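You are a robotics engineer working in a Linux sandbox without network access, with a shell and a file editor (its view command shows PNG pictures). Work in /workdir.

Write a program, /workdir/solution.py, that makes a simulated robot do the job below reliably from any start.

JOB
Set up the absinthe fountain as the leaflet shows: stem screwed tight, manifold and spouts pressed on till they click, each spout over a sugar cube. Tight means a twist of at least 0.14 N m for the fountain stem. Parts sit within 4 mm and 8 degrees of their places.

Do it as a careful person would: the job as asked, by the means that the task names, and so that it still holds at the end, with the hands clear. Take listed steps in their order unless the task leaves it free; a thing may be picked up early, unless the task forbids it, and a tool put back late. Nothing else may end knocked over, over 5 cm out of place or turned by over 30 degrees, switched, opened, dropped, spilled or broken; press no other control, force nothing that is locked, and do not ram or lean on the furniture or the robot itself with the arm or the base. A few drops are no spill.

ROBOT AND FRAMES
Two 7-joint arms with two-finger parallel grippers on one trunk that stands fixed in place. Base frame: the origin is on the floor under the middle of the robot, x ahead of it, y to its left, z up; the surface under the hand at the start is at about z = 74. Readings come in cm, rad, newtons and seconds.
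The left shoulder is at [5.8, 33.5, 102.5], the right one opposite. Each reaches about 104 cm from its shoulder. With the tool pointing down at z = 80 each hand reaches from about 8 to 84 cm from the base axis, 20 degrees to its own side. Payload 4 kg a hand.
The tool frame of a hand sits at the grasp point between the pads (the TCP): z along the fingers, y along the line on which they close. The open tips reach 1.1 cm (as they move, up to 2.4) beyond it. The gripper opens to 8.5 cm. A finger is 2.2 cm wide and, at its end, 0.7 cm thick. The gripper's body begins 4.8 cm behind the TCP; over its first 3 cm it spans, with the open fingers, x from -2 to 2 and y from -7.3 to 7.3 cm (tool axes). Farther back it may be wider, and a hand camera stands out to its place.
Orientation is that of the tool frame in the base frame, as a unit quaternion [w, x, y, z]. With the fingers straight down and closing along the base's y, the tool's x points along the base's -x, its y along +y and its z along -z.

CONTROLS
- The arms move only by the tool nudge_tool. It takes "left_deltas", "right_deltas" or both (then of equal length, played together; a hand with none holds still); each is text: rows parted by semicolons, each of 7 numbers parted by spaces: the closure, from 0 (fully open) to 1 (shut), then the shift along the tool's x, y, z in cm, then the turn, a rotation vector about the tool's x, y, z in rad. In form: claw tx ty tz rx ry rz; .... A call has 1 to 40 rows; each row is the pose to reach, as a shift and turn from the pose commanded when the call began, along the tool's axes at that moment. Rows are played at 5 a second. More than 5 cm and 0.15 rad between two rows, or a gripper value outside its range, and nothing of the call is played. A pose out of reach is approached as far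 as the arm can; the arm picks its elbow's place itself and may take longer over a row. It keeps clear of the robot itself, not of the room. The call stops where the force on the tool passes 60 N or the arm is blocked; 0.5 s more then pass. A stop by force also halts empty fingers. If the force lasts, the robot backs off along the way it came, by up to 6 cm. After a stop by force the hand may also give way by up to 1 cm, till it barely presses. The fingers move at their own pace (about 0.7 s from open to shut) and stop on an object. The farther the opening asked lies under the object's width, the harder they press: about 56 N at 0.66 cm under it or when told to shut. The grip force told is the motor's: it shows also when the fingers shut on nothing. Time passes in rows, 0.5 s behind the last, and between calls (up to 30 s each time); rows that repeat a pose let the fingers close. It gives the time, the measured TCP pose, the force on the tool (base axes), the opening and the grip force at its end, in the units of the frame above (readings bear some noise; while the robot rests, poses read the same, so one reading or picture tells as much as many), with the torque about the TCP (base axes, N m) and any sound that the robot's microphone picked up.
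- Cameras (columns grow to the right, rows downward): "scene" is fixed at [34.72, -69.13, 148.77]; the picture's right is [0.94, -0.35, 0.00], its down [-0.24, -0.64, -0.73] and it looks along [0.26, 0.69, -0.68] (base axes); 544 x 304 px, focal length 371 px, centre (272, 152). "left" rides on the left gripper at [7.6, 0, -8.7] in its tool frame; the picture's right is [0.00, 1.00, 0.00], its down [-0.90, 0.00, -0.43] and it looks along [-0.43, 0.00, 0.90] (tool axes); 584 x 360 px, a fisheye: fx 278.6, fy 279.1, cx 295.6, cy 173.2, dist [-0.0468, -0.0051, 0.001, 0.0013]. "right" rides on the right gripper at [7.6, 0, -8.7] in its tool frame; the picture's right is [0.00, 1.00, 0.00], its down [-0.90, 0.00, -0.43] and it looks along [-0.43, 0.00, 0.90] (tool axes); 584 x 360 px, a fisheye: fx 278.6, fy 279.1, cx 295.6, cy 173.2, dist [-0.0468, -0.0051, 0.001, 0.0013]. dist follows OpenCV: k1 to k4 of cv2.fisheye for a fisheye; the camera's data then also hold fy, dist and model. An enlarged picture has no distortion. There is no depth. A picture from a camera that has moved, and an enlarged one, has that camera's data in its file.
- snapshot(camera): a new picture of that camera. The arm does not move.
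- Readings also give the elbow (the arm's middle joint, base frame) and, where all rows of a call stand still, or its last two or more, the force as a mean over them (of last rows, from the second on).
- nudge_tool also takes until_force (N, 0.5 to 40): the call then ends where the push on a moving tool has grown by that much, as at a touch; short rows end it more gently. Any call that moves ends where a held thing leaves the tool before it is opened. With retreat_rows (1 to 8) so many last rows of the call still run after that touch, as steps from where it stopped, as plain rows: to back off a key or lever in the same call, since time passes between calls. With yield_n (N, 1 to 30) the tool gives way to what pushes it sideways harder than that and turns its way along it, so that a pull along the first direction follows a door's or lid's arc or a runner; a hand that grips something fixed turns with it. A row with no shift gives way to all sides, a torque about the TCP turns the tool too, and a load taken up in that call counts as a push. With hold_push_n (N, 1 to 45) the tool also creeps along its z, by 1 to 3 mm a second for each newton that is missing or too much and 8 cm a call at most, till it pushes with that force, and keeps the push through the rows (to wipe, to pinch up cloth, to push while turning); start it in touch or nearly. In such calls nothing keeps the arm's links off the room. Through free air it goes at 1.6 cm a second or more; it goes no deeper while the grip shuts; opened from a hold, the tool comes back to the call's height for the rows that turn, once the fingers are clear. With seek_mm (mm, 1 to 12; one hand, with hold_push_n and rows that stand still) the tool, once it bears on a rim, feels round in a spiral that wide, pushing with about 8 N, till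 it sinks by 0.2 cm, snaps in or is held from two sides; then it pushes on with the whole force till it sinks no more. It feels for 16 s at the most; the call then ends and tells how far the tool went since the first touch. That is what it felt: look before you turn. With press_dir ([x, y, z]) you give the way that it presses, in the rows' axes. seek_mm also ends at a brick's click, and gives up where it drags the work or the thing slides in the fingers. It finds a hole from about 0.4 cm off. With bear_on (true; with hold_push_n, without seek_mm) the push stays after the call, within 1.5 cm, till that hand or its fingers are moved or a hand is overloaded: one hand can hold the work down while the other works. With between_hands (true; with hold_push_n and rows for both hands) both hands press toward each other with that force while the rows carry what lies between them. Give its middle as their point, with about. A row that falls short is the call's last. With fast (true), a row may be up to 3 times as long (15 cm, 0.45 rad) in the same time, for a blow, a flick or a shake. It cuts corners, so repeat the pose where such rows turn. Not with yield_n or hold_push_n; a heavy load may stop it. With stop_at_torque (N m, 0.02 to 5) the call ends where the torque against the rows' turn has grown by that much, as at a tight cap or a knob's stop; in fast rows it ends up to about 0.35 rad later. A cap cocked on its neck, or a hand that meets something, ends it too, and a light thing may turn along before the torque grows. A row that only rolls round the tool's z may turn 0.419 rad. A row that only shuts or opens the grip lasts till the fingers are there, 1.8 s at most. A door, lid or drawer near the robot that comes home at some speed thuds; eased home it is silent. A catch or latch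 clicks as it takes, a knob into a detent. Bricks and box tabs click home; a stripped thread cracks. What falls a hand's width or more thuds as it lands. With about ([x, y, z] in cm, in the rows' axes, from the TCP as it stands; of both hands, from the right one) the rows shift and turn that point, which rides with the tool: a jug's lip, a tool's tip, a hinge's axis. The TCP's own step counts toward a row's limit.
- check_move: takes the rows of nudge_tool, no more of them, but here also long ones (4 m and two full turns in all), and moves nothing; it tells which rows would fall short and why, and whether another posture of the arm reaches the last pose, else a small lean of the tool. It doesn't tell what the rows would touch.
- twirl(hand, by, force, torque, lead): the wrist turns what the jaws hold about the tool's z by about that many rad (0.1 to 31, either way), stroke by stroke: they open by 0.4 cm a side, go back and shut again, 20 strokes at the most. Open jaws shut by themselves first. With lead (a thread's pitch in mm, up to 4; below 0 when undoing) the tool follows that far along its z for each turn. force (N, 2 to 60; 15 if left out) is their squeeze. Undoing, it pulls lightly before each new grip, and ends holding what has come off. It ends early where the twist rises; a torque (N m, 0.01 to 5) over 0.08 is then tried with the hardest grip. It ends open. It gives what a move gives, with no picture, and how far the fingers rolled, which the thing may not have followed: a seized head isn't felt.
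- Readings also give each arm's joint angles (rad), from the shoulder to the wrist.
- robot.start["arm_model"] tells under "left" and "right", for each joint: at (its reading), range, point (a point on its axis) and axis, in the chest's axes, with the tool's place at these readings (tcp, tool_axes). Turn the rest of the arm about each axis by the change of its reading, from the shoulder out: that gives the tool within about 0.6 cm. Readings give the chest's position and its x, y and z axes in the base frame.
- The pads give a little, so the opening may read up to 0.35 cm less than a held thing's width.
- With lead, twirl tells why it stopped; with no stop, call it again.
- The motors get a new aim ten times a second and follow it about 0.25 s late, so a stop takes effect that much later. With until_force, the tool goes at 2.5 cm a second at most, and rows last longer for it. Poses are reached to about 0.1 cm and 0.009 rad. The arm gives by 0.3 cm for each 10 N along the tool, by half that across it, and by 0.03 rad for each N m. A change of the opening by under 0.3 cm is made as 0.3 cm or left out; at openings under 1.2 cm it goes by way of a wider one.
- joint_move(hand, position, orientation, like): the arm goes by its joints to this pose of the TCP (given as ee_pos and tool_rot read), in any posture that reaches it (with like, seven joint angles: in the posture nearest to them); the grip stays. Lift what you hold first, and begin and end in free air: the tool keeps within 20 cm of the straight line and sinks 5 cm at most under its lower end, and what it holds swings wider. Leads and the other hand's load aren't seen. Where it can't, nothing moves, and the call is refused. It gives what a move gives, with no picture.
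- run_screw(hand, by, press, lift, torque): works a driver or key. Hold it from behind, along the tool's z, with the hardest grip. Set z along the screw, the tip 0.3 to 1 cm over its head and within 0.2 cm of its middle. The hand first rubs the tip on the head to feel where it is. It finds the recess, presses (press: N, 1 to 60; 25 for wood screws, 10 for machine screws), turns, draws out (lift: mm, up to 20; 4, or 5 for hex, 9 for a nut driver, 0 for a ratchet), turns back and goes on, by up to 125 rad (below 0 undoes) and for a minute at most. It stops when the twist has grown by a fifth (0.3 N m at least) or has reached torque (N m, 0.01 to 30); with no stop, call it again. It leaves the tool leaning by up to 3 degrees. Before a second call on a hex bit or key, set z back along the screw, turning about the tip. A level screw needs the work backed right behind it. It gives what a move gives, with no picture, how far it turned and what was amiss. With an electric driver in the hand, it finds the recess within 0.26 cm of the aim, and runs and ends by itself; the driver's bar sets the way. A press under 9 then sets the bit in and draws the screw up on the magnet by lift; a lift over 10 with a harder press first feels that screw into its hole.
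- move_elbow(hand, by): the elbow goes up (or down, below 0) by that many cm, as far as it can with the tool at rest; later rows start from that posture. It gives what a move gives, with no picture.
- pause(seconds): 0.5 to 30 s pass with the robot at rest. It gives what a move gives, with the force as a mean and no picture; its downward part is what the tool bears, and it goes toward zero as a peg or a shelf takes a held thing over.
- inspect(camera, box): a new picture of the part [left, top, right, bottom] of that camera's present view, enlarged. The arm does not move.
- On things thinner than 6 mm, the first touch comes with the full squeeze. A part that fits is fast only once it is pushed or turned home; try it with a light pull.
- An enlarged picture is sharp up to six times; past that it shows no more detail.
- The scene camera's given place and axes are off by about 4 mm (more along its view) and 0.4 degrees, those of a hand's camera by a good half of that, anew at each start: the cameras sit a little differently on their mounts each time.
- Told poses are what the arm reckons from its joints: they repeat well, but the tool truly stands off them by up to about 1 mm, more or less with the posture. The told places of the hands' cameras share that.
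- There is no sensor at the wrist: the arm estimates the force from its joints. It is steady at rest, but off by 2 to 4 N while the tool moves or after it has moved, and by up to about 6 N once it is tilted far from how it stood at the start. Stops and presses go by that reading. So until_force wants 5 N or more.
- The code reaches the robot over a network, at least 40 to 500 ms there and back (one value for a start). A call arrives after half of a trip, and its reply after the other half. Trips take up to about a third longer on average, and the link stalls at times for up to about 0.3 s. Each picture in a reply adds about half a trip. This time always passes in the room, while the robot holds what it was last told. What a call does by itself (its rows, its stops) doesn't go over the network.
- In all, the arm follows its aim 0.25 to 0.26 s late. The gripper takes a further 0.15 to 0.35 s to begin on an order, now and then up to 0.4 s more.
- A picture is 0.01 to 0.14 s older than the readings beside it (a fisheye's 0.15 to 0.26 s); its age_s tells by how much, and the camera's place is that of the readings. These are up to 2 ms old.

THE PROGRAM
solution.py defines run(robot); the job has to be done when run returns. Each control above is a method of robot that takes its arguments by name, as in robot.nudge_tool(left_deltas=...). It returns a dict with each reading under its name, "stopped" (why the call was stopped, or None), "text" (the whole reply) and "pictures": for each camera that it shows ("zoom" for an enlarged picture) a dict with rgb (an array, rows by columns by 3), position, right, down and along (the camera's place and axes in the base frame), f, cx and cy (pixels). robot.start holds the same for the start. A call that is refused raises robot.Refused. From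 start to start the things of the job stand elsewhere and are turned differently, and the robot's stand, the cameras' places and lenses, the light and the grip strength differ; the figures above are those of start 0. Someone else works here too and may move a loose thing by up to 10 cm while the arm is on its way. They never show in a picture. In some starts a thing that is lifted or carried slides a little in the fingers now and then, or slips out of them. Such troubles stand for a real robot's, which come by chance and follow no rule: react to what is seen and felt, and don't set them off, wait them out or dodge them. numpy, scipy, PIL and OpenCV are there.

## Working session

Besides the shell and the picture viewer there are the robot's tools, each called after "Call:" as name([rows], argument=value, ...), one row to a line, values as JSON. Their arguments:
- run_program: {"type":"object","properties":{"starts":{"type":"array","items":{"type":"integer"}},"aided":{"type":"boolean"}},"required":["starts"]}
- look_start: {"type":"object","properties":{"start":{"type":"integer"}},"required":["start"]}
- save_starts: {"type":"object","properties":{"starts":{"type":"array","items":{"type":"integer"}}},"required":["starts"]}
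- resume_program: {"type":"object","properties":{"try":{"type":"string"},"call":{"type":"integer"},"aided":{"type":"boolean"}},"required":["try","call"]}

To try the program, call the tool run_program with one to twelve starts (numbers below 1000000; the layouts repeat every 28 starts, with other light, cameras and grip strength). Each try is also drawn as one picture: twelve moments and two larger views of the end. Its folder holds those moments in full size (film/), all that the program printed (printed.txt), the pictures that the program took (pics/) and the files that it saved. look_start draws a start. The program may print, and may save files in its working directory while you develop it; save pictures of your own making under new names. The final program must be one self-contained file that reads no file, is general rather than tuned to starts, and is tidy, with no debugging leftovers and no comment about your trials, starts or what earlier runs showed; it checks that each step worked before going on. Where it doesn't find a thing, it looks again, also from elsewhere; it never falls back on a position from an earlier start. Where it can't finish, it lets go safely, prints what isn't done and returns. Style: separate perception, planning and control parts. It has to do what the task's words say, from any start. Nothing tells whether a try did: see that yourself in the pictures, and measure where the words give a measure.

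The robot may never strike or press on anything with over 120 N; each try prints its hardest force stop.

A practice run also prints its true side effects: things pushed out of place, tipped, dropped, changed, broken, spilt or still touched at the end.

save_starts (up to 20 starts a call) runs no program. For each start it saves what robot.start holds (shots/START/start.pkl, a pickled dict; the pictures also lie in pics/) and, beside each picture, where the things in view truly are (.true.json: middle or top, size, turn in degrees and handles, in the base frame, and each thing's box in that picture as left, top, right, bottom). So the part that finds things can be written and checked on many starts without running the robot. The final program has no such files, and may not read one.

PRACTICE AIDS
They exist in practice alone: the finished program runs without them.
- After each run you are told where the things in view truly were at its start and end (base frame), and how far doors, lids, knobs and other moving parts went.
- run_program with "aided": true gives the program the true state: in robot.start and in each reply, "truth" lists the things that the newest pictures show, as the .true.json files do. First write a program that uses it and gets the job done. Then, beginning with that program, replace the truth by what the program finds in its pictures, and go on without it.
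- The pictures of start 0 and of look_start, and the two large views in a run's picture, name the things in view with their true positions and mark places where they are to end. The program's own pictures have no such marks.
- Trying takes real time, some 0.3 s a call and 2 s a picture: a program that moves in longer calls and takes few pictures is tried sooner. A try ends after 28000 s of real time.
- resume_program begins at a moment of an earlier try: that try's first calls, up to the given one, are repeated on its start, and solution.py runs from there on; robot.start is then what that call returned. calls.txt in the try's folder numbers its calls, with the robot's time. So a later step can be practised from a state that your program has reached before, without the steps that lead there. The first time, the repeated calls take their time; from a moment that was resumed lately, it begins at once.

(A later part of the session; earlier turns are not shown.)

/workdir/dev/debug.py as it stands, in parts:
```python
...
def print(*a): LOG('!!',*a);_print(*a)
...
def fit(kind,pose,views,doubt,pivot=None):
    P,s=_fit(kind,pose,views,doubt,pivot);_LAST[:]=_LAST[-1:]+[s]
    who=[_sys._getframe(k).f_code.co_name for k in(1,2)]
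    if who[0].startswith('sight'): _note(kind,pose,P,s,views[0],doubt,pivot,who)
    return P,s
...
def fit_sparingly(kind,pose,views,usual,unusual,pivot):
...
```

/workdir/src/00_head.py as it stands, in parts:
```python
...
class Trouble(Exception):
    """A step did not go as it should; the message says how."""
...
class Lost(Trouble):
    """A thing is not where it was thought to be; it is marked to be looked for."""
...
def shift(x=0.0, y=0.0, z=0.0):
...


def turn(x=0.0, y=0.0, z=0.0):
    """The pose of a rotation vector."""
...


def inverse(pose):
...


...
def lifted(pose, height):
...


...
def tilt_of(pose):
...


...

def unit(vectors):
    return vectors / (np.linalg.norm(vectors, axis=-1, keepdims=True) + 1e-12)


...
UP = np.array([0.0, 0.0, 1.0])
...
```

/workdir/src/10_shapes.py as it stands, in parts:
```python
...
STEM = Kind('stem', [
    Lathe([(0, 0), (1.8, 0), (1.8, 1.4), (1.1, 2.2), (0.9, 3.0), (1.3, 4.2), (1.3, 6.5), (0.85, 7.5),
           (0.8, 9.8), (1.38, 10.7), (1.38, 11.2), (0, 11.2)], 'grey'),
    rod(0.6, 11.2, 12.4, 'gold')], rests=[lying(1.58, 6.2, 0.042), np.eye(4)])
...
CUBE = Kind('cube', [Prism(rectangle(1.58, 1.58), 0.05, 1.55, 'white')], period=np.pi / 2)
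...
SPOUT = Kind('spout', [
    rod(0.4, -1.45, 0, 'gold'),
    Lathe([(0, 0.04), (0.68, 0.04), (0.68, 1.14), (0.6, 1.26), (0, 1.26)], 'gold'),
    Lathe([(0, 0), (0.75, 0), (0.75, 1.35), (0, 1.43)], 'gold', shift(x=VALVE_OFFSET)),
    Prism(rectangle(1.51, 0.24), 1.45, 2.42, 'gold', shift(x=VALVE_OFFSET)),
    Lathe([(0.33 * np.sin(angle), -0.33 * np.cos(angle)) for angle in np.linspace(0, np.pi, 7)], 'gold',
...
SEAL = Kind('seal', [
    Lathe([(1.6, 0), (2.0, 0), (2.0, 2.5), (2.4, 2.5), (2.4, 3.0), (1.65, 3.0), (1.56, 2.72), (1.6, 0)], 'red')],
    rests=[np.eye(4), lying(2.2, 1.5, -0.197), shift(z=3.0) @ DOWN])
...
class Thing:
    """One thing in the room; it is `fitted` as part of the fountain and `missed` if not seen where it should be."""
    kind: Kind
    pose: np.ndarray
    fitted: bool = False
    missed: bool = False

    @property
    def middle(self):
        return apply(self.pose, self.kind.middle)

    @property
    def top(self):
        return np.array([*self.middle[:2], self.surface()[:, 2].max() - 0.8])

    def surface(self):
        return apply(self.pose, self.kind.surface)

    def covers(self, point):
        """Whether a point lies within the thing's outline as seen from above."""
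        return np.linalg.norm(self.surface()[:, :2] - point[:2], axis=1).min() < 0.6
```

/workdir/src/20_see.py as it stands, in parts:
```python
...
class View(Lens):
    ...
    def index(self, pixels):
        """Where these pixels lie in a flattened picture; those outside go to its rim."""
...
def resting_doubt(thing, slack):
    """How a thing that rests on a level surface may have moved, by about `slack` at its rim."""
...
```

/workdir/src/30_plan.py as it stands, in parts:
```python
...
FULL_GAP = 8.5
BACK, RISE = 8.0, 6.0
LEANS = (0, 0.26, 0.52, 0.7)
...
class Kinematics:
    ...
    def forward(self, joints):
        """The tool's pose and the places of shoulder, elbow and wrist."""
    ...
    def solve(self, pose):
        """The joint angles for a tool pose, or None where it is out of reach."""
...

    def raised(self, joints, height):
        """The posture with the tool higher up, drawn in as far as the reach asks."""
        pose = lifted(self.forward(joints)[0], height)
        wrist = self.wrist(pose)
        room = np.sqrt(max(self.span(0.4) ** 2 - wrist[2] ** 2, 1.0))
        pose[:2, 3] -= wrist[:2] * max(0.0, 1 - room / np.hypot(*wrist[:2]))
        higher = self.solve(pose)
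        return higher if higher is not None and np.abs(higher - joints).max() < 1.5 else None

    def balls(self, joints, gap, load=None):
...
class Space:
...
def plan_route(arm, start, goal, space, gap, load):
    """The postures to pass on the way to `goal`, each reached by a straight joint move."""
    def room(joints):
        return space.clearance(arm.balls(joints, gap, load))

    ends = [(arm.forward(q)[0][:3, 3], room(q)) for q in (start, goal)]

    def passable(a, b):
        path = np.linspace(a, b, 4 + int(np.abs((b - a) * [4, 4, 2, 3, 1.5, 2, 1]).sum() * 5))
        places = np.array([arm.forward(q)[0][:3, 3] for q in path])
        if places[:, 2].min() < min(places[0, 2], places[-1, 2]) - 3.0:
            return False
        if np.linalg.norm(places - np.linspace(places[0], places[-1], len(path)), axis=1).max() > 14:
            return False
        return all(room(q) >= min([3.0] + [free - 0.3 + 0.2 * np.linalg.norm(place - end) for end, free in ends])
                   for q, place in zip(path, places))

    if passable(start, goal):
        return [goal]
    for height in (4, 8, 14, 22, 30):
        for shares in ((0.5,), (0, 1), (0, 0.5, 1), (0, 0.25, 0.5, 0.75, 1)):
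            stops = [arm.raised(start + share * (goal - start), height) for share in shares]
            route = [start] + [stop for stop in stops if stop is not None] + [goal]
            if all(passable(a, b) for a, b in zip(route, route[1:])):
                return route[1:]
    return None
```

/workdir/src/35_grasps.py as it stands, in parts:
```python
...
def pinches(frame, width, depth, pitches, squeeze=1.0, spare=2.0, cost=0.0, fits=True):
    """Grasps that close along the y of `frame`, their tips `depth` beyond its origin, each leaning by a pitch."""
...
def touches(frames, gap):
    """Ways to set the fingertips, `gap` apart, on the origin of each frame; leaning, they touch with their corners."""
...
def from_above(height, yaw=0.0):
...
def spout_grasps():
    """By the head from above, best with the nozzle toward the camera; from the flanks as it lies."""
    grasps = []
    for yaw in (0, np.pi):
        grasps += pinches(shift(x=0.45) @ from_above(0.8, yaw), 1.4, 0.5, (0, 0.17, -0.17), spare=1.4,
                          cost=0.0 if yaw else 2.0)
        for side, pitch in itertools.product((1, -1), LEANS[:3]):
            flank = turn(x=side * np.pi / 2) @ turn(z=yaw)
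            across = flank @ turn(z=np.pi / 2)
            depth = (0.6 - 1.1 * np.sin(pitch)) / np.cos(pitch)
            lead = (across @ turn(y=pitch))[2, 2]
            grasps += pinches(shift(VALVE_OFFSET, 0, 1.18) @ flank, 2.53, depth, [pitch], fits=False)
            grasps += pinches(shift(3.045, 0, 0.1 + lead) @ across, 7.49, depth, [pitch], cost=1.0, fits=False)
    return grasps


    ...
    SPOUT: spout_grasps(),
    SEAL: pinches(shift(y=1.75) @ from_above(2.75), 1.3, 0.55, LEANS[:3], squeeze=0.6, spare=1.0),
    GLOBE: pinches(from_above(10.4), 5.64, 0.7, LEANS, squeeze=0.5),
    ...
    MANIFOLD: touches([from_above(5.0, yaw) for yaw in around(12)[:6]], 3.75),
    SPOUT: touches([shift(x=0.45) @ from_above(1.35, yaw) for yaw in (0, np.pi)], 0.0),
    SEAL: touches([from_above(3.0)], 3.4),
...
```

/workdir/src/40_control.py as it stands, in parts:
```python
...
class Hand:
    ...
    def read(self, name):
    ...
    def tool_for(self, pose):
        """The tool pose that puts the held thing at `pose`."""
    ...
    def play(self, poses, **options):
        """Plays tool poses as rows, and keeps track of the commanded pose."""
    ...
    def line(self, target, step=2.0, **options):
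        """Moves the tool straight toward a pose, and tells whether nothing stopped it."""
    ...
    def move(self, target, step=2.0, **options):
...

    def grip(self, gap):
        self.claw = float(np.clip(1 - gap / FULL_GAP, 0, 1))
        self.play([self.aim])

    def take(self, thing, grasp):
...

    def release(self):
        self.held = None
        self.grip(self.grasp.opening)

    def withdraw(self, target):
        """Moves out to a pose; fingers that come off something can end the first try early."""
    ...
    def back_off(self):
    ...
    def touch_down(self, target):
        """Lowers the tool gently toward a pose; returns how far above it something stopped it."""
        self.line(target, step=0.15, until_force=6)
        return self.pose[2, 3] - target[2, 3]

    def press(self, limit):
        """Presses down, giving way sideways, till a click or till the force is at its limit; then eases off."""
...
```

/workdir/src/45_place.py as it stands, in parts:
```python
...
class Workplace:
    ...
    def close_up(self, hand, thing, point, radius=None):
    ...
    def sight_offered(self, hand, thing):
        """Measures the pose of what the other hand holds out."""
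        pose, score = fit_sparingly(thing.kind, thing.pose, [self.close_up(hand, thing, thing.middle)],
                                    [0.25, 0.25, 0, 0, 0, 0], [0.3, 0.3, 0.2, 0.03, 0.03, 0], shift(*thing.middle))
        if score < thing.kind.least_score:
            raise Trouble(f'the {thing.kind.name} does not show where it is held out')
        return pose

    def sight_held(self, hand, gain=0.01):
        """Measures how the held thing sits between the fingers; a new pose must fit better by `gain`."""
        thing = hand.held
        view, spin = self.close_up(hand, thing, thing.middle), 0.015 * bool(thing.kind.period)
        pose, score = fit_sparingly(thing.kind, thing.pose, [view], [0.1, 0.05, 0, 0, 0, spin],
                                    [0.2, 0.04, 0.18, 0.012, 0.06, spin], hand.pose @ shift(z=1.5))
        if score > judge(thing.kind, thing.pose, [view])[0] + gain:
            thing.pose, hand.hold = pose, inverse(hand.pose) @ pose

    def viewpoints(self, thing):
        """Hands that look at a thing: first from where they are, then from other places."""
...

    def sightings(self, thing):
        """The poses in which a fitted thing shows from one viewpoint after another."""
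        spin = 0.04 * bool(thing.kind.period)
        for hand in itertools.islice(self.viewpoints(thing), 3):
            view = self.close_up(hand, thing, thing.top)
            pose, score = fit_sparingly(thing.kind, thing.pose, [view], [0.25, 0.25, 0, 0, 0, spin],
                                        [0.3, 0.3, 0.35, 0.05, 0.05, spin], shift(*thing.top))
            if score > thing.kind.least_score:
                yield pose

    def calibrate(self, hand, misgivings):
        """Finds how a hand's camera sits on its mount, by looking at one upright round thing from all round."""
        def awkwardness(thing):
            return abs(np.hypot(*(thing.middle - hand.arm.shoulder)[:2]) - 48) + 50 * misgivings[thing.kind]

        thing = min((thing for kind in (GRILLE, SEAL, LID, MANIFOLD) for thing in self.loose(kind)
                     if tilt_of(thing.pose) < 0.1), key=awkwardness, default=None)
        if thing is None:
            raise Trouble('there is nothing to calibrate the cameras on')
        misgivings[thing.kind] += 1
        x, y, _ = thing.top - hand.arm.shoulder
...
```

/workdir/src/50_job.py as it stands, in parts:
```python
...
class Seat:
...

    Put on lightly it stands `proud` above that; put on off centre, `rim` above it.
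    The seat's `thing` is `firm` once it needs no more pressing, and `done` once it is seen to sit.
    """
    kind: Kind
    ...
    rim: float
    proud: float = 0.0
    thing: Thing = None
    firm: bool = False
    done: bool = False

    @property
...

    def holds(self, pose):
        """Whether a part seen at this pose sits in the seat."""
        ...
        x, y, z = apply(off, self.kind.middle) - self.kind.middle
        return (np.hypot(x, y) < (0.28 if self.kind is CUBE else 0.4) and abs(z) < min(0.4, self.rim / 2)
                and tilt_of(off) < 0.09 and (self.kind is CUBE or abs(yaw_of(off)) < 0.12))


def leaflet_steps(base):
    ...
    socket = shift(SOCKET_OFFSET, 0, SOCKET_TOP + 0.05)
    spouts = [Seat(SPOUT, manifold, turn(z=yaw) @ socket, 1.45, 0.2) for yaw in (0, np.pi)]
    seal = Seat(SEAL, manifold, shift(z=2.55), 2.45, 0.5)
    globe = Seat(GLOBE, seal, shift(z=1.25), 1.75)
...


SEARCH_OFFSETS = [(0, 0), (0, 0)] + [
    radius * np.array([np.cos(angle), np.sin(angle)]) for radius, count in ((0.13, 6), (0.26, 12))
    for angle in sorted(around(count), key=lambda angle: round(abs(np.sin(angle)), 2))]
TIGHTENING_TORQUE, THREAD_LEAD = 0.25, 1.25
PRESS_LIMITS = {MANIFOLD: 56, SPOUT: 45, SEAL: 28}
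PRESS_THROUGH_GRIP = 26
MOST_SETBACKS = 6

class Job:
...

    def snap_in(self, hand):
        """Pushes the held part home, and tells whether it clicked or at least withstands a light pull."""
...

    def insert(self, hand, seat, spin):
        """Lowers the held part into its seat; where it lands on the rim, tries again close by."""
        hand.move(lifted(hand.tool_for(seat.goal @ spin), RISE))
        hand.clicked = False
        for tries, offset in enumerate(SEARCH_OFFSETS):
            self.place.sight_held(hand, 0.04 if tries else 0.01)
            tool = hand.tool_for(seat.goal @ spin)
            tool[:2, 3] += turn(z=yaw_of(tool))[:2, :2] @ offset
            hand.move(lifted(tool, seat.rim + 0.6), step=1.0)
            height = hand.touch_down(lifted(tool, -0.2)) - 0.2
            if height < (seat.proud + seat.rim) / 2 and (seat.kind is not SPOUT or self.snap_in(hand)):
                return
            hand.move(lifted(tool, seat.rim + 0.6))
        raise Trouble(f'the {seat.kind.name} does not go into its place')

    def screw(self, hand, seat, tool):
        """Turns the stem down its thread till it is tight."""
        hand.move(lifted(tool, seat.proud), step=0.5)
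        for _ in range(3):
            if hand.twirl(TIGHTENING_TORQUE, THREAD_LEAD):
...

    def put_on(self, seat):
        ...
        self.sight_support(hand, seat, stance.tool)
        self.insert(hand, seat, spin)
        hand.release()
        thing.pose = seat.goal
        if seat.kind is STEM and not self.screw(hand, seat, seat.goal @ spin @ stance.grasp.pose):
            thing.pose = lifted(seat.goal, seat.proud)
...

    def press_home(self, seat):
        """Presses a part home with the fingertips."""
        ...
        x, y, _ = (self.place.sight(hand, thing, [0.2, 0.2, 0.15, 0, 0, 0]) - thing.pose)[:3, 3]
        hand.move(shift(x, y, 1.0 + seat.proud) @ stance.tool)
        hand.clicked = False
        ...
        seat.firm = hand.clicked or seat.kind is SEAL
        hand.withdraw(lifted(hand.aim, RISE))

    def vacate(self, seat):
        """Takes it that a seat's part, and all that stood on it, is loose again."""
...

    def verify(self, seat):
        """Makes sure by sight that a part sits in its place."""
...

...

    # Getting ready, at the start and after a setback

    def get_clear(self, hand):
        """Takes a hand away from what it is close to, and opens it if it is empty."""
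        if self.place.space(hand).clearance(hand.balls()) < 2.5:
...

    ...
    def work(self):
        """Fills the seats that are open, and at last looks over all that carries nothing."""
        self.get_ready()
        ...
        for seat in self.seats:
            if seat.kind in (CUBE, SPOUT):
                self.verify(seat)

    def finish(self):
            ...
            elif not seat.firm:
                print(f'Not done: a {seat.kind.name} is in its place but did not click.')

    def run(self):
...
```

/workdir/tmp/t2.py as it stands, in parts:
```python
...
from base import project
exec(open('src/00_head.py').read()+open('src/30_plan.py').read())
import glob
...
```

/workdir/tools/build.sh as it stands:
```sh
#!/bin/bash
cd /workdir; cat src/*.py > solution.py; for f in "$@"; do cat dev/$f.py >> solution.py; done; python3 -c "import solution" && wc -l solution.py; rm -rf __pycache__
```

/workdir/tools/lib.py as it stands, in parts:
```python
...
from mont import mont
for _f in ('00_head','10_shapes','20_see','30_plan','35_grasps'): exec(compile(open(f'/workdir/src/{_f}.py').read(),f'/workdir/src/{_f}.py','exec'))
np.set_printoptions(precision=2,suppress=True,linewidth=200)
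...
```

```bash
cd /workdir && python3 - <<'EOF'
import re
def sub(f,a,b):
    s=open(f).read();assert s.count(a)==1,(f,a,s.count(a));open(f,'w').write(s.replace(a,b))
f='src/30_plan.py'
sub(f,'''    def raised(self, joints, height):
        """The posture with the tool higher up, drawn in as far as the reach asks."""
        pose = lifted(self.forward(joints)[0], height)
''','''    def shifted(self, joints, way):
        """The posture with the tool shifted by `way`, and drawn in as far as the reach asks."""
        pose = shift(*way) @ self.forward(joints)[0]
''')
sub(f,'''        higher = self.solve(pose)
        return higher if higher is not None and np.abs(higher - joints).max() < 1.5 else None
''','''        posture = self.solve(pose)
        return posture if posture is not None and np.abs(posture - joints).max() < 1.5 else None
''')
s=open(f).read();a=s.index('    if passable(start, goal):')
s=s[:a]+'''    def detours():
        """Stops on the way, each as a share of the way and a shift from there: none, overhead ones, then any."""
        yield []
        for height, shares in itertools.product((4, 8, 14, 22, 30), ((0.5,), (0, 1), (0, 0.5, 1), (0, 0.25, 0.5, 0.75, 1))):
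            yield [(share, height * UP) for share in shares]
        for ways in np.random.default_rng(0).normal((0, 0, 10), 8, (300, 3, 3)):
            yield zip((0, 0.5, 1), ways)

    for detour in detours():
        stops = [arm.shifted(start + share * (goal - start), way) for share, way in detour]
        route = [start] + [stop for stop in stops if stop is not None] + [goal]
        if all(passable(a, b) for a, b in itertools.pairwise(route)):
            return route[1:]
    return None


'''
open(f,'w').write(s)

f='src/35_grasps.py'
sub(f,"from_above(0.8, yaw), 1.4, 0.5,","from_above(0.8, yaw), 1.4, 0.42,")
sub(f,"SEAL: pinches(shift(y=1.75) @ from_above(2.75), 1.3, 0.55, LEANS[:3], squeeze=0.6, spare=1.0),",
      "SEAL: pinches(shift(y=1.8) @ from_above(2.75), 1.1, 0.55, LEANS[:3], squeeze=0.35, spare=1.2),")
sub(f,"from_above(1.35, yaw)","from_above(1.26, yaw)")

f='src/40_control.py'
sub(f,'''    def release(self):
        self.held = None
        self.grip(self.grasp.opening)
''','''    def release(self):
        """Lets go; a finger in the seal's bore comes free of the rubber by sliding a little deeper."""
        depth, self.held = 0.4 * (self.held.kind is SEAL), None
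        self.grip(self.grasp.opening, depth)
''')
sub(f,'''    def grip(self, gap):
        self.claw = float(np.clip(1 - gap / FULL_GAP, 0, 1))
        self.play([self.aim])
''','''    def grip(self, gap, sink=0.0):
        self.claw = float(np.clip(1 - gap / FULL_GAP, 0, 1))
        self.play([lifted(self.aim, -depth) for depth in (np.linspace(0, sink, 7) if sink else [0])])
''')

f='src/45_place.py'
sub(f,"[0.3, 0.3, 0.2, 0.03, 0.03, 0]","[0.3, 0.3, 0.1, 0.02, 0.02, 0]")
sub(f,'''        """Measures how the held thing sits between the fingers; a new pose must fit better by `gain`."""''',
'''        """Measures how the held thing sits between the fingers, and tells whether that is about as it was gripped.

        A new pose must fit better by `gain`.
        """''')
sub(f,'''            thing.pose, hand.hold = pose, inverse(hand.pose) @ pose
''','''            thing.pose, hand.hold = pose, inverse(hand.pose) @ pose
        return score > thing.kind.least_score and tilt_of(hand.hold @ hand.grasp.pose) < 0.3
''')

f='src/50_job.py'
sub(f,'''    Put on lightly it stands `proud` above that; put on off centre, `rim` above it.
''','''    Put on lightly it stands `proud` above that; put on off centre by more than `play`, `rim` above it.
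''')
sub(f,'''    proud: float = 0.0
''','''    proud: float = 0.0
    play: float = 0.1
''')
sub(f,"turn(z=yaw) @ socket, 1.45, 0.2)","turn(z=yaw) @ socket, 1.45, 0.2, 0.07)")
sub(f,"shift(z=2.55), 2.45, 0.5)","shift(z=2.55), 2.45, 2.1, 0.055)")
s=open(f).read();a=s.index('SEARCH_OFFSETS = ');b=s.index('TIGHTENING_TORQUE, ')
s=s[:a]+'''SEARCH_SPIRAL = [0.6 * np.sqrt(k) * np.array([np.cos(2.4 * k), np.sin(2.4 * k)]) for k in range(40)]
'''+s[b:]
s=s.replace("PRESS_THROUGH_GRIP = 26\n","PUSH_LIMITS = {SPOUT: 26, SEAL: 15}\n")
a=s.index('    def snap_in(');b=s.index('    def screw(')
s=s[:a]+'''    def insert(self, hand, seat, spin):
        """Lowers the held part into its seat; where it lands on the rim, tries again close by."""
        hand.move(lifted(hand.tool_for(seat.goal @ spin), RISE))
        hand.clicked = False
        for tries, offset in enumerate(SEARCH_SPIRAL):
            if not self.place.sight_held(hand, 0.04 if tries else 0.01):
                raise Trouble(f'the {seat.kind.name} has turned between the fingers')
            tool = shift(*seat.play * offset) @ hand.tool_for(seat.goal @ spin)
            hand.move(lifted(tool, seat.rim + 0.6), step=1.0)
            hand.touch_down(lifted(tool, -0.2))
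            if hand.pose[2, 3] - tool[2, 3] < (seat.proud + seat.rim) / 2:
                if seat.kind in PUSH_LIMITS:
                    hand.press(PUSH_LIMITS[seat.kind])
                if seat.kind is not SEAL or hand.pose[2, 3] - tool[2, 3] < seat.rim - 0.6:
                    return
            hand.move(lifted(tool, seat.rim + 0.6))
        raise Trouble(f'the {seat.kind.name} does not go into its place')

'''+s[b:]
s=s.replace("thing.pose = seat.goal\n        if seat.kind is STEM","thing.pose = seat.goal\n        if seat.kind is STEM")
open(f,'w').write(s)
EOF
grep -n 'touch_down' src/*.py; grep -n 'raised' src/*.py
```

```text
src/40_control.py:142:    def touch_down(self, target):
src/40_control.py:150:        self.touch_down(lifted(self.aim, -2.0))
src/50_job.py:95:        hand.touch_down(lifted(tool, -0.15))
src/50_job.py:165:            hand.touch_down(lifted(tool, -0.2))
```

```bash
cd /workdir && cat > tools/sub.py <<'EOF'
def sub(f,a,b):
    f='/workdir/src/'+f+'.py';s=open(f).read();assert s.count(a)==1,(f,a,s.count(a));open(f,'w').write(s.replace(a,b))
def between(f,a,b,new):
    f='/workdir/src/'+f+'.py';s=open(f).read();assert s.count(a)==1,(f,a,s.count(a));i=s.index(a);j=s.index(b,i) if b else len(s);open(f,'w').write(s[:i]+new+s[j:])
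EOF
python3 - <<'EOF'
exec(open('tools/sub.py').read())
sub('40_control','''        """Lowers the tool gently toward a pose; returns how far above it something stopped it."""
        self.line(target, step=0.15, until_force=6)
        return self.pose[2, 3] - target[2, 3]
''','''        """Lowers the tool gently toward a pose, till it touches."""
        self.line(target, step=0.15, until_force=6)
''')
sub('00_head','''def unit(vectors):''','''def height_over(a, b):
    return a[2, 3] - b[2, 3]


def unit(vectors):''')
between('45_place','    def sightings(','    def calibrate(','''    def sightings(self, thing, support=None):
        """The poses in which a fitted thing shows from one viewpoint after another; its `support` is measured too."""
        spin = 0.04 * bool(thing.kind.period)
        for hand in itertools.islice(self.viewpoints(thing), 3):
            view = self.close_up(hand, support or thing, thing.top)
            if support:
                pose, score = fit(support.kind, support.pose, [view], resting_doubt(support, 0.25))
                if score > support.kind.least_score:
                    support.pose = pose
            pose, score = fit_sparingly(thing.kind, thing.pose, [view], [0.25, 0.25, 0, 0, 0, spin],
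                                        [0.3, 0.3, 0.35, 0.05, 0.05, spin], shift(*thing.top))
            if score > thing.kind.least_score:
                yield pose

''')
f='50_job'
sub(f,'''    The seat's `thing` is `firm` once it needs no more pressing, and `done` once it is seen to sit.
''','''    The seat's `thing` is `firm` once it needs no more pressing, `seen` if it was seen to sit,
    and `done` once there is no more to do about it.
''')
sub(f,'''    done: bool = False
''','''    seen: bool = False
    done: bool = False
''')
sub(f,'''    def holds(self, pose):''','''    @property
    def fast(self):
        """Whether the part would not come off again without pulling the fountain along."""
        return self.kind in (STEM, SEAL) or self.firm and self.kind in PRESS_LIMITS

    def holds(self, pose):''')
sub(f,"(0.28 if self.kind is CUBE else 0.4)","(0.28 if self.kind is CUBE else 0.55)")
sub(f,'''        """Lowers the held part into its seat; where it lands on the rim, tries again close by."""''',
'''        """Lowers the held part into its seat, and tells how high it stands; off the rim it tries again close by."""''')
between(f,'            if hand.pose[2, 3] - tool[2, 3] < (seat.proud','            hand.move(lifted(tool, seat.rim + 0.6))\n','''            if height_over(hand.pose, tool) < (seat.proud + seat.rim) / 2:
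                if seat.kind in PUSH_LIMITS:
                    hand.press(PUSH_LIMITS[seat.kind])
                if seat.kind is not SEAL or height_over(hand.pose, tool) < seat.rim - 0.6:
                    return max(0, height_over(hand.pose, tool))
''')
between(f,'        self.insert(hand, seat, spin)\n','    def press_home(','''        height = self.insert(hand, seat, spin)
        hand.release()
        thing.pose = lifted(seat.goal, height)
        if seat.kind is STEM and not self.screw(hand, seat, seat.goal @ spin @ stance.grasp.pose):
            raise Trouble('the stem does not get tight')
        thing.fitted, seat.thing, seat.firm = True, thing, hand.clicked or seat.kind not in PRESS_LIMITS
        if seat.firm:
            thing.pose = seat.goal
        hand.back_off()

''')
between(f,'        hand.move(shift(x, y, 1.0 + seat.proud)','        hand.withdraw(lifted(hand.aim, RISE))\n\n    def vacate','''        hand.move(shift(x, y, 1.0) @ stance.tool)
        hand.clicked = False
        hand.press(PRESS_LIMITS[seat.kind])
        height = max(0, height_over(thing.pose, seat.goal) + height_over(hand.pose, stance.tool))
        seat.firm = hand.clicked or seat.kind is SEAL and height < 0.35
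        thing.pose = lifted(seat.goal, 0 if seat.firm else height)
''')
between(f,'    def verify(','    # Getting ready','''    def look_over(self, seat):
        """Notes whether a part is seen to sit in its place; returns the pose it was last seen in, if any."""
        pose, seat.seen = None, False
        for pose in self.place.sightings(seat.thing, seat.support.thing if seat.kind is CUBE else None):
            seat.seen = seat.holds(pose)
            if seat.seen:
                break
        return pose

    def verify(self, seat):
        """Makes sure by sight that a part sits in its place; if not, it counts as loose again unless it is fast."""
        thing, pose = seat.thing, self.look_over(seat)
        if seat.seen or seat.fast:
            return
        if pose is None:
            raise Lost(thing, f'the {thing.kind.name} does not show in its place')
        self.vacate(seat)
        thing.pose = pose
        raise Trouble(f'the {thing.kind.name} does not sit as it should')

    def fill(self, seat):
        if seat.thing is None:
            self.put_on(seat)
        for _ in range(3):
            if not seat.firm:
                self.press_home(seat)
        self.verify(seat)
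        seat.done = True
        self.misgivings.clear()

''')
sub(f,'''        """Fills the seats that are open, and at last looks over all that carries nothing."""''','''        """Fills the seats that are open, and at last looks whether each spout is over its cube."""''')
sub(f,'''            if seat.kind in (CUBE, SPOUT):
                self.verify(seat)''','''            if seat.kind in (CUBE, SPOUT):
                self.look_over(seat)''')
sub(f,'''                print(f'Not done: a {seat.kind.name} is in its place but did not click.')
''','''                print(f'Not done: a {seat.kind.name} is on but did not go home.')
            elif not seat.seen:
                print(f'Not sure: a {seat.kind.name} is on but was not seen to sit in its place.')
''')
sub(f,"SEAL: 28}","SEAL: 38}")
sub(f,'''"""Takes a hand away from what it is close to, and opens it if it is empty."""''','''"""Takes a hand away from what it is close to."""''')
EOF
sed -i "s/if who\[0\].startswith('sight')/if who[0].startswith('sight')/" dev/debug.py; tools/build.sh debug
```

```text
1864 solution.py
```

Call:
run_program(starts=[0,3,32,7], aided=true)

```text
start 0: the program ran to its end; ended at 1332 s after 590 calls; force stops 0; side effects: none; picture: runs/032_start0/film.png
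truly, at the start (base frame, cm): fountain base middle [51.2, 11.3, 75.5], turned -88.0 degrees; absinthe glass middle [76.8, 37.5, 78.4], turned 29.0 degrees; sugar grille middle [77.4, 17.0, 74.8], turned 146.0 degrees; sugar cube middle [68.1, -5.9, 76.8], turned -59.0 degrees; absinthe glass middle [67.3, 58.1, 78.4], turned 40.0 degrees; sugar grille middle [56.5, 45.2, 74.8], turned 159.0 degrees; sugar cube middle [70.4, -8.9, 76.8], turned -45.0 degrees; drip spout middle [67.3, 6.2, 74.7], turned 24.0 degrees; drip spout middle [67.6, 14.3, 74.7], turned 10.0 degrees; rubber seal middle [55.3, -13.9, 75.5], turned 82.0 degrees; water globe middle [78.1, -32.3, 79.5], turned -93.0 degrees; fountain lid middle [56.5, -32.9, 76.0], turned 6.0 degrees; fountain stem middle [80.7, 46.6, 75.6], turned 170.0 degrees; manifold middle [46.9, -13.5, 76.5], turned 113.0 degrees; spout block middle [68.3, -8.2, 75.0], turned -52.0 degrees
truly, at the end (base frame, cm): fountain base middle [51.2, 11.3, 75.5], turned -88.0 degrees; absinthe glass middle [50.9, 21.1, 79.6], turned 16.0 degrees; sugar grille middle [51.6, 1.5, 84.1], turned 134.0 degrees; sugar cube middle [50.9, 21.2, 84.8], turned 2.0 degrees; absinthe glass middle [51.6, 1.6, 79.6], turned -2.0 degrees; sugar grille middle [51.0, 21.1, 84.1], turned 131.0 degrees; sugar cube middle [51.7, 1.7, 84.8], turned -87.0 degrees; drip spout middle [51.4, 4.9, 90.0], turned -88.0 degrees; drip spout middle [51.0, 17.8, 90.0], turned 92.0 degrees; rubber seal middle [51.2, 11.3, 90.9], turned 100.0 degrees; water globe middle [51.3, 11.4, 96.1], turned -46.0 degrees; fountain lid middle [51.3, 11.4, 102.9], turned 54.0 degrees; fountain stem middle [51.2, 11.3, 82.0], turned 52.0 degrees; manifold middle [51.2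, 11.3, 89.3], turned 92.0 degrees
Setback: the manifold slipped out of the right hand.
Setback: the manifold slipped out of the right hand.
Setback: the manifold slipped out of the left hand.

start 3: the program ran to its end; ended at 1335 s after 743 calls; force stops 0; side effects: none; picture: runs/032_start3/film.png
truly, at the start (base frame, cm): fountain base middle [43.7, 10.5, 75.5], turned -1.0 degrees; absinthe glass middle [64.0, 16.6, 78.4], turned 123.0 degrees; sugar grille middle [52.2, 23.0, 74.8], turned 173.0 degrees; sugar cube middle [65.9, -8.5, 76.8], turned -96.0 degrees; absinthe glass middle [53.5, 50.0, 78.4], turned -34.0 degrees; sugar grille middle [54.7, 62.7, 74.8], turned 90.0 degrees; sugar cube middle [66.0, -12.3, 76.8], turned -82.0 degrees; drip spout middle [65.0, 7.6, 74.7], turned -32.0 degrees; drip spout middle [53.8, -5.5, 74.7], turned 119.0 degrees; rubber seal middle [62.3, -33.9, 75.5], turned 130.0 degrees; water globe middle [54.6, -18.0, 79.5], turned -180.0 degrees; fountain lid middle [41.0, -12.3, 76.0], turned -82.0 degrees; fountain stem middle [57.7, 36.5, 75.6], turned 66.0 degrees; manifold middle [76.5, -18.5, 76.5], turned 77.0 degrees; spout block middle [64.8, -10.5, 75.0], turned -89.0 degrees
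truly, at the end (base frame, cm): fountain base middle [43.7, 10.5, 75.5], turned -1.0 degrees; absinthe glass middle [53.5, 10.2, 79.6], turned 108.0 degrees; sugar grille middle [53.5, 10.2, 84.1], turned 159.0 degrees; sugar cube middle [53.5, 10.3, 84.8], turned -90.0 degrees; absinthe glass middle [33.9, 10.5, 79.6], turned -94.0 degrees; sugar grille middle [33.9, 10.5, 84.1], turned 28.0 degrees; sugar cube middle [33.9, 10.6, 84.8], turned -1.0 degrees; drip spout middle [50.2, 10.3, 90.0], turned -1.0 degrees; drip spout middle [37.2, 10.7, 90.0], turned 178.0 degrees; rubber seal middle [52.1, -24.0, 75.5], turned 150.0 degrees; water globe middle [52.1, -24.0, 80.7], turned -176.0 degrees; fountain lid middle [41.0, -12.3, 76.0], turned -82.0 degrees; fountain stem middle [43.7, 10.5, 82.0], turned 122.0 degrees; manifold middle [43.7, 10.5, 89.3], turned 178.0 degrees; violet bottle middle [59.0, -67.5, 81.0], turned -60.0 degrees
Setback: the seal is not where it was.
Setback: the seal is not where it was.
Setback: the globe does not go into its place.
Setback: the right hand did not get where it should.
Setback: the right hand did not get where it should.
Setback: the right hand did not get where it should.
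Setback: the right hand did not get where it should.
Setback: the right hand did not get where it should.
Not done: a seal is on but did not go home.
Not done: a globe is not in its place.
Not done: a lid is not in its place.

start 32: the program ran to its end; ended at 1271 s after 531 calls; force stops 0; side effects: none; picture: runs/032_start32/film.png
truly, at the start (base frame, cm): fountain base middle [46.7, 2.0, 75.5], turned -40.0 degrees; absinthe glass middle [75.5, 1.7, 78.4], turned 165.0 degrees; sugar grille middle [58.6, 30.1, 74.8], turned -17.0 degrees; sugar cube middle [78.4, -19.1, 76.8], turned -98.0 degrees; absinthe glass middle [61.4, 39.6, 78.4], turned 56.0 degrees; sugar grille middle [67.1, 22.1, 74.8], turned 100.0 degrees; sugar cube middle [78.4, -22.9, 76.8], turned -84.0 degrees; drip spout middle [67.2, -12.1, 74.7], turned 14.0 degrees; drip spout middle [71.3, -37.2, 74.7], turned -71.0 degrees; rubber seal middle [50.5, -25.5, 75.5], turned -17.0 degrees; water globe middle [52.2, -45.0, 79.5], turned -64.0 degrees; fountain lid middle [58.4, -32.9, 76.0], turned -93.0 degrees; fountain stem middle [73.6, 9.1, 75.6], turned 2.0 degrees; manifold middle [48.0, -17.1, 76.5], turned -16.0 degrees; spout block middle [77.2, -20.9, 75.0], turned -91.0 degrees
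truly, at the end (base frame, cm): fountain base middle [46.7, 2.0, 75.5], turned -40.0 degrees; absinthe glass middle [39.3, 8.3, 79.6], turned 152.0 degrees; sugar grille middle [39.4, 8.3, 84.1], turned -57.0 degrees; sugar cube middle [39.3, 8.2, 84.8], turned -40.0 degrees; absinthe glass middle [54.2, -4.3, 79.6], turned -6.0 degrees; sugar grille middle [54.2, -4.4, 84.1], turned 75.0 degrees; sugar cube middle [54.4, -4.4, 84.8], turned -41.0 degrees; drip spout middle [41.8, 6.3, 90.0], turned 139.0 degrees; drip spout middle [51.6, -2.3, 90.0], turned -40.0 degrees; rubber seal middle [46.7, 2.0, 90.9], turned 3.0 degrees; water globe middle [46.8, 2.0, 96.1], turned -15.0 degrees; fountain lid middle [46.7, 2.0, 102.9], turned -59.0 degrees; fountain stem middle [46.7, 2.0, 82.0], turned 123.0 degrees; manifold middle [46.7, 2.0, 89.3], turned -41.0 degrees
Setback: the glass is not where it was.
Setback: the cube has turned between the fingers.
Not sure: a cube is on but was not seen to sit in its place.

start 7: the program ran to its end; ended at 1242 s after 567 calls; force stops 0; side effects: none; picture: runs/032_start7/film.png
truly, at the start (base frame, cm): fountain base middle [57.5, 20.8, 75.5], turned -179.0 degrees; absinthe glass middle [85.9, 37.2, 78.4], turned 162.0 degrees; sugar grille middle [47.6, 36.7, 74.8], turned -9.0 degrees; sugar cube middle [72.8, -10.0, 76.8], turned -96.0 degrees; absinthe glass middle [65.2, 47.6, 78.4], turned 53.0 degrees; sugar grille middle [38.1, 41.0, 74.8], turned 90.0 degrees; sugar cube middle [72.8, -13.8, 76.8], turned -82.0 degrees; drip spout middle [55.6, 6.1, 74.7], turned 47.0 degrees; drip spout middle [34.0, -10.1, 74.7], turned -98.0 degrees; rubber seal middle [43.5, -12.8, 75.5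], turned 23.0 degrees; water globe middle [62.9, -30.0, 79.5], turned -89.0 degrees; fountain lid middle [62.3, -7.2, 76.0], turned -108.0 degrees; fountain stem middle [64.8, 35.1, 75.6], turned 74.0 degrees; manifold middle [66.6, 8.8, 76.5], turned -10.0 degrees; spout block middle [71.6, -11.9, 75.0], turned -89.0 degrees; fountain leaflet middle [89.1, 8.1, 87.3], turned -89.0 degrees
truly, at the end (base frame, cm): fountain base middle [57.5, 20.8, 75.5], turned -179.0 degrees; absinthe glass middle [67.3, 21.0, 79.6], turned 147.0 degrees; sugar grille middle [67.4, 21.0, 84.1], turned -23.0 degrees; sugar cube middle [67.3, 21.0, 84.8], turned -89.0 degrees; absinthe glass middle [47.6, 20.7, 79.6], turned 24.0 degrees; sugar grille middle [47.7, 20.7, 84.1], turned 61.0 degrees; sugar cube middle [47.7, 20.7, 84.8], turned -89.0 degrees; drip spout middle [64.0, 20.9, 90.0], turned 1.0 degrees; drip spout middle [51.0, 20.7, 90.0], turned -179.0 degrees; rubber seal middle [57.5, 20.8, 90.9], turned 55.0 degrees; water globe middle [57.5, 20.7, 96.1], turned -44.0 degrees; fountain lid middle [57.5, 20.7, 102.9], turned -93.0 degrees; fountain stem middle [57.5, 20.8, 82.0], turned -98.0 degrees; manifold middle [57.5, 20.8, 89.3], turned 1.0 degrees
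Setback: the cube has turned between the fingers.
Setback: the cube has turned between the fingers.
Setback: the left fingers did not close on the manifold.
```

View /workdir/runs/032_start0/film.png

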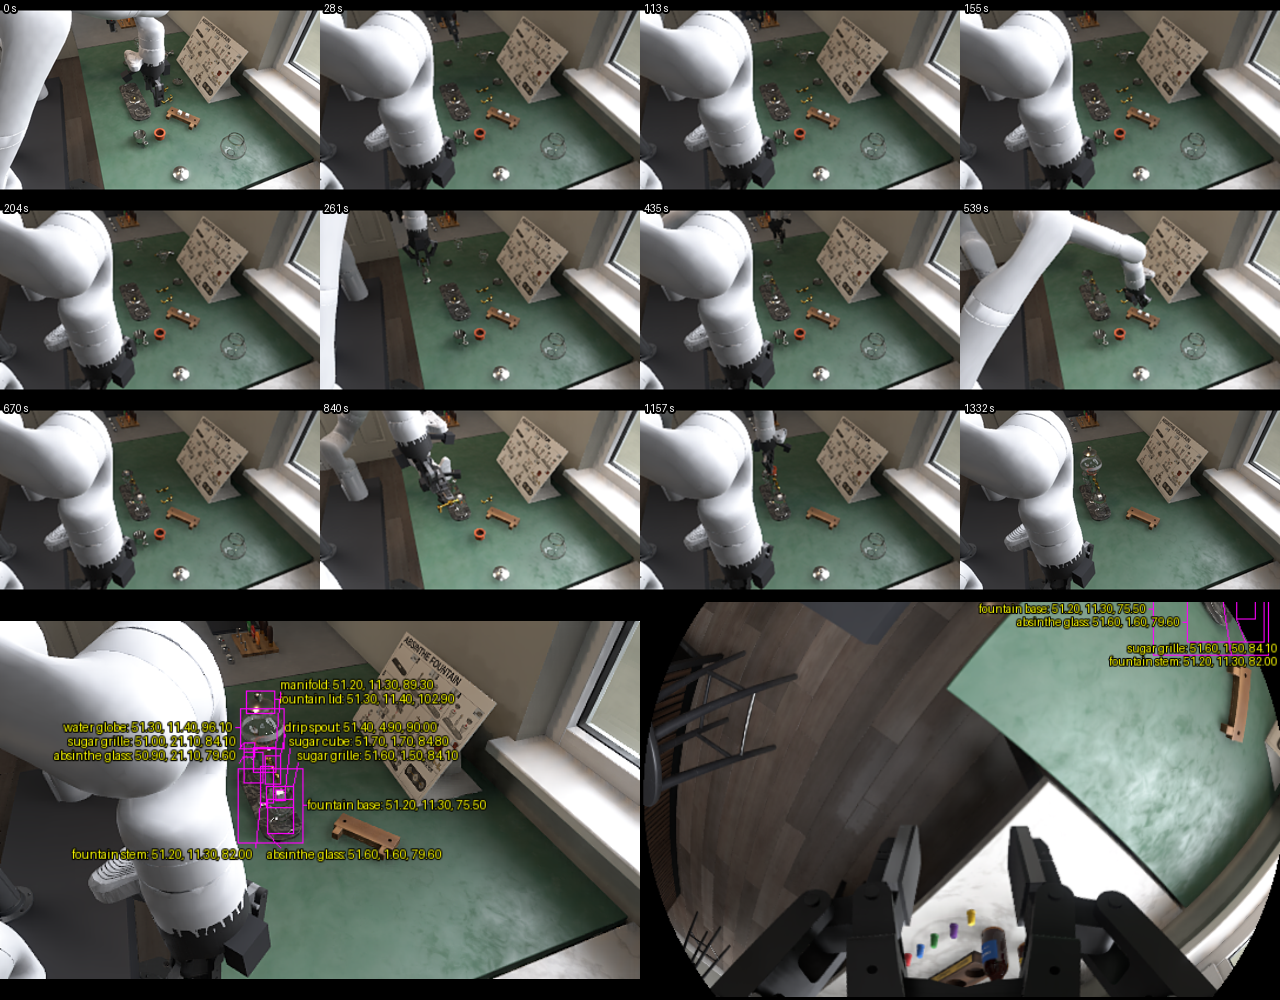

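```bash
cd /workdir; grep -h '== real' runs/032_*/log.txt; tools/cl.py 032_start3 seal 40 | cut -c1-140
```

```text
== real 1265 calls 590
== real 1505 calls 743
== real 1158 calls 531
== real 1141 calls 567
== plan seal 62.4 -33.6 75.5 R0.0 w1.1 tilt 0 > R1.8 w1.1 tilt 0 final 43.5 10.5 89.4
376 pick/ seal .87(.34) mv -.19 -.25 .00 .0 t.0 |d -.14 .02 .00 t0 z74.0
379 pick/betw seal .88(.66) mv -.04 -.01 .00 .0 t.0 |d -.18 .01 .00 t0 z74.0
381 pick/betw seal .85(.40) mv -.19 -.01 .00 .0 t.0 |d -.17 .00 .00 t1 z74.0
386 sight_/ mani .62(.59) mv -.00 .03 .00 .0 t.0 |d -.21 .03 .05 t0 z86.8
388 insert/held seal .80(.42 .72/.80) mv -.08 .13 -.07 .8 t1.0 |d -.25 -.04 -.07 t1 z95.3
390 r uf6 p 45.02 9.33 96.48 F -0.9 1.1 0.0 g1.03/11.4 UNTIL
392 insert/held seal .80(.71 .80/.81) mv .01 -.02 .00 .0 t.0 |d -.25 -.01 -.05 t0 z92.5
394 r uf6 p 44.82 9.40 96.40 F -0.1 -1.0 -0.5 g1.08/16.0 UNTIL
395 r uf6 p 44.87 9.39 96.38 F -0.2 -1.1 -0.3 g1.08/15.5 UNTIL
396 r  p 44.89 9.40 96.36 F -1.2 -2.8 6.1 g1.08/15.5 
397 r  p 44.91 9.39 96.32 F -1.7 -4.1 9.9 g1.08/15.1 
398 r  p 44.97 9.26 96.05 F -1.2 -5.2 10.5 g1.12/18.6 
399 r  p 45.01 9.17 95.87 F -0.8 -5.4 10.9 g1.17/19.9 
400 r  p 45.04 9.00 95.68 F -0.4 -5.2 12.4 g1.21/21.4 
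401 r  p 45.06 8.94 95.53 F -0.7 -4.8 12.8 g1.23/23.1 
402 r  p 45.08 8.93 95.46 F 0.5 -4.9 13.9 g1.23/24.2 
403 r  p 45.11 8.85 95.29 F -0.7 -4.5 14.3 g1.28/24.7 
404 r  p 45.16 8.83 95.22 F -0.5 -4.6 14.5 g1.28/26.7 
405 r  p 45.18 8.79 95.12 F -0.4 -4.9 15.3 g1.32/27.0 
411 press_/ seal .47(.41) mv .14 -.13 -.27 .0 t.0 |d -.17 .20 -1.27 t24 z9.1
413 r uf6 p 43.67 10.43 95.85 F -2.2 -0.8 4.8 g3.41/0.1 UNTIL
414 r  p 43.69 10.40 95.90 F -1.6 -2.0 10.1 g3.41/1.3 
415 r  p 43.79 10.30 95.85 F -2.2 -4.0 15.2 g3.48/2.9 
416 r  p 43.79 10.28 95.84 F -1.8 -3.7 19.7 g3.52/4.5 
417 r  p 43.82 10.26 95.83 F -1.7 -2.5 25.0 g3.56/7.0 
418 r  p 43.83 10.26 95.81 F -2.7 -3.4 30.7 g3.61/9.1 
419 r  p 43.83 10.24 95.80 F -2.4 -3.3 34.6 g3.63/10.4 
420 r  p 43.82 10.22 95.79 F -2.1 -2.6 37.4 g3.67/11.8 
421 r  p 43.83 10.21 95.79 F -2.9 -2.2 39.6 g3.67/12.9 
422 r  p 43.82 10.24 95.80 F -2.7 -2.8 34.6 g3.63/11.2 
423 r  p 43.60 9.91 99.08 F -1.3 -0.1 -0.4 g3.41/0.0 the held thing left the tool; the commanded pose is now the measured o
428 press_/ seal .47(.35) mv .18 -.34 -.07 .0 t.0 |d -.23 -.02 -1.00 t27 z9.0
430 l uf6 p 43.70 10.34 97.12 F 2.3 3.0 4.0 g3.41/1.5 UNTIL
431 l  p 43.71 10.36 97.07 F 0.8 4.1 10.3 g3.41/2.4 
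432 l  p 43.72 10.43 97.05 F -0.2 4.5 15.2 g3.41/2.5 
433 l  p 43.76 10.48 96.98 F -1.8 5.9 22.5 g3.43/5.0 
434 l  p 43.75 10.51 96.95 F -2.9 6.8 28.1 g3.48/5.8 
435 l  p 43.74 10.53 96.93 F -3.5 6.9 34.9 g3.52/9.5 
436 l  p 43.73 10.53 96.91 F -4.8 7.4 40.4 g3.61/12.4 
```

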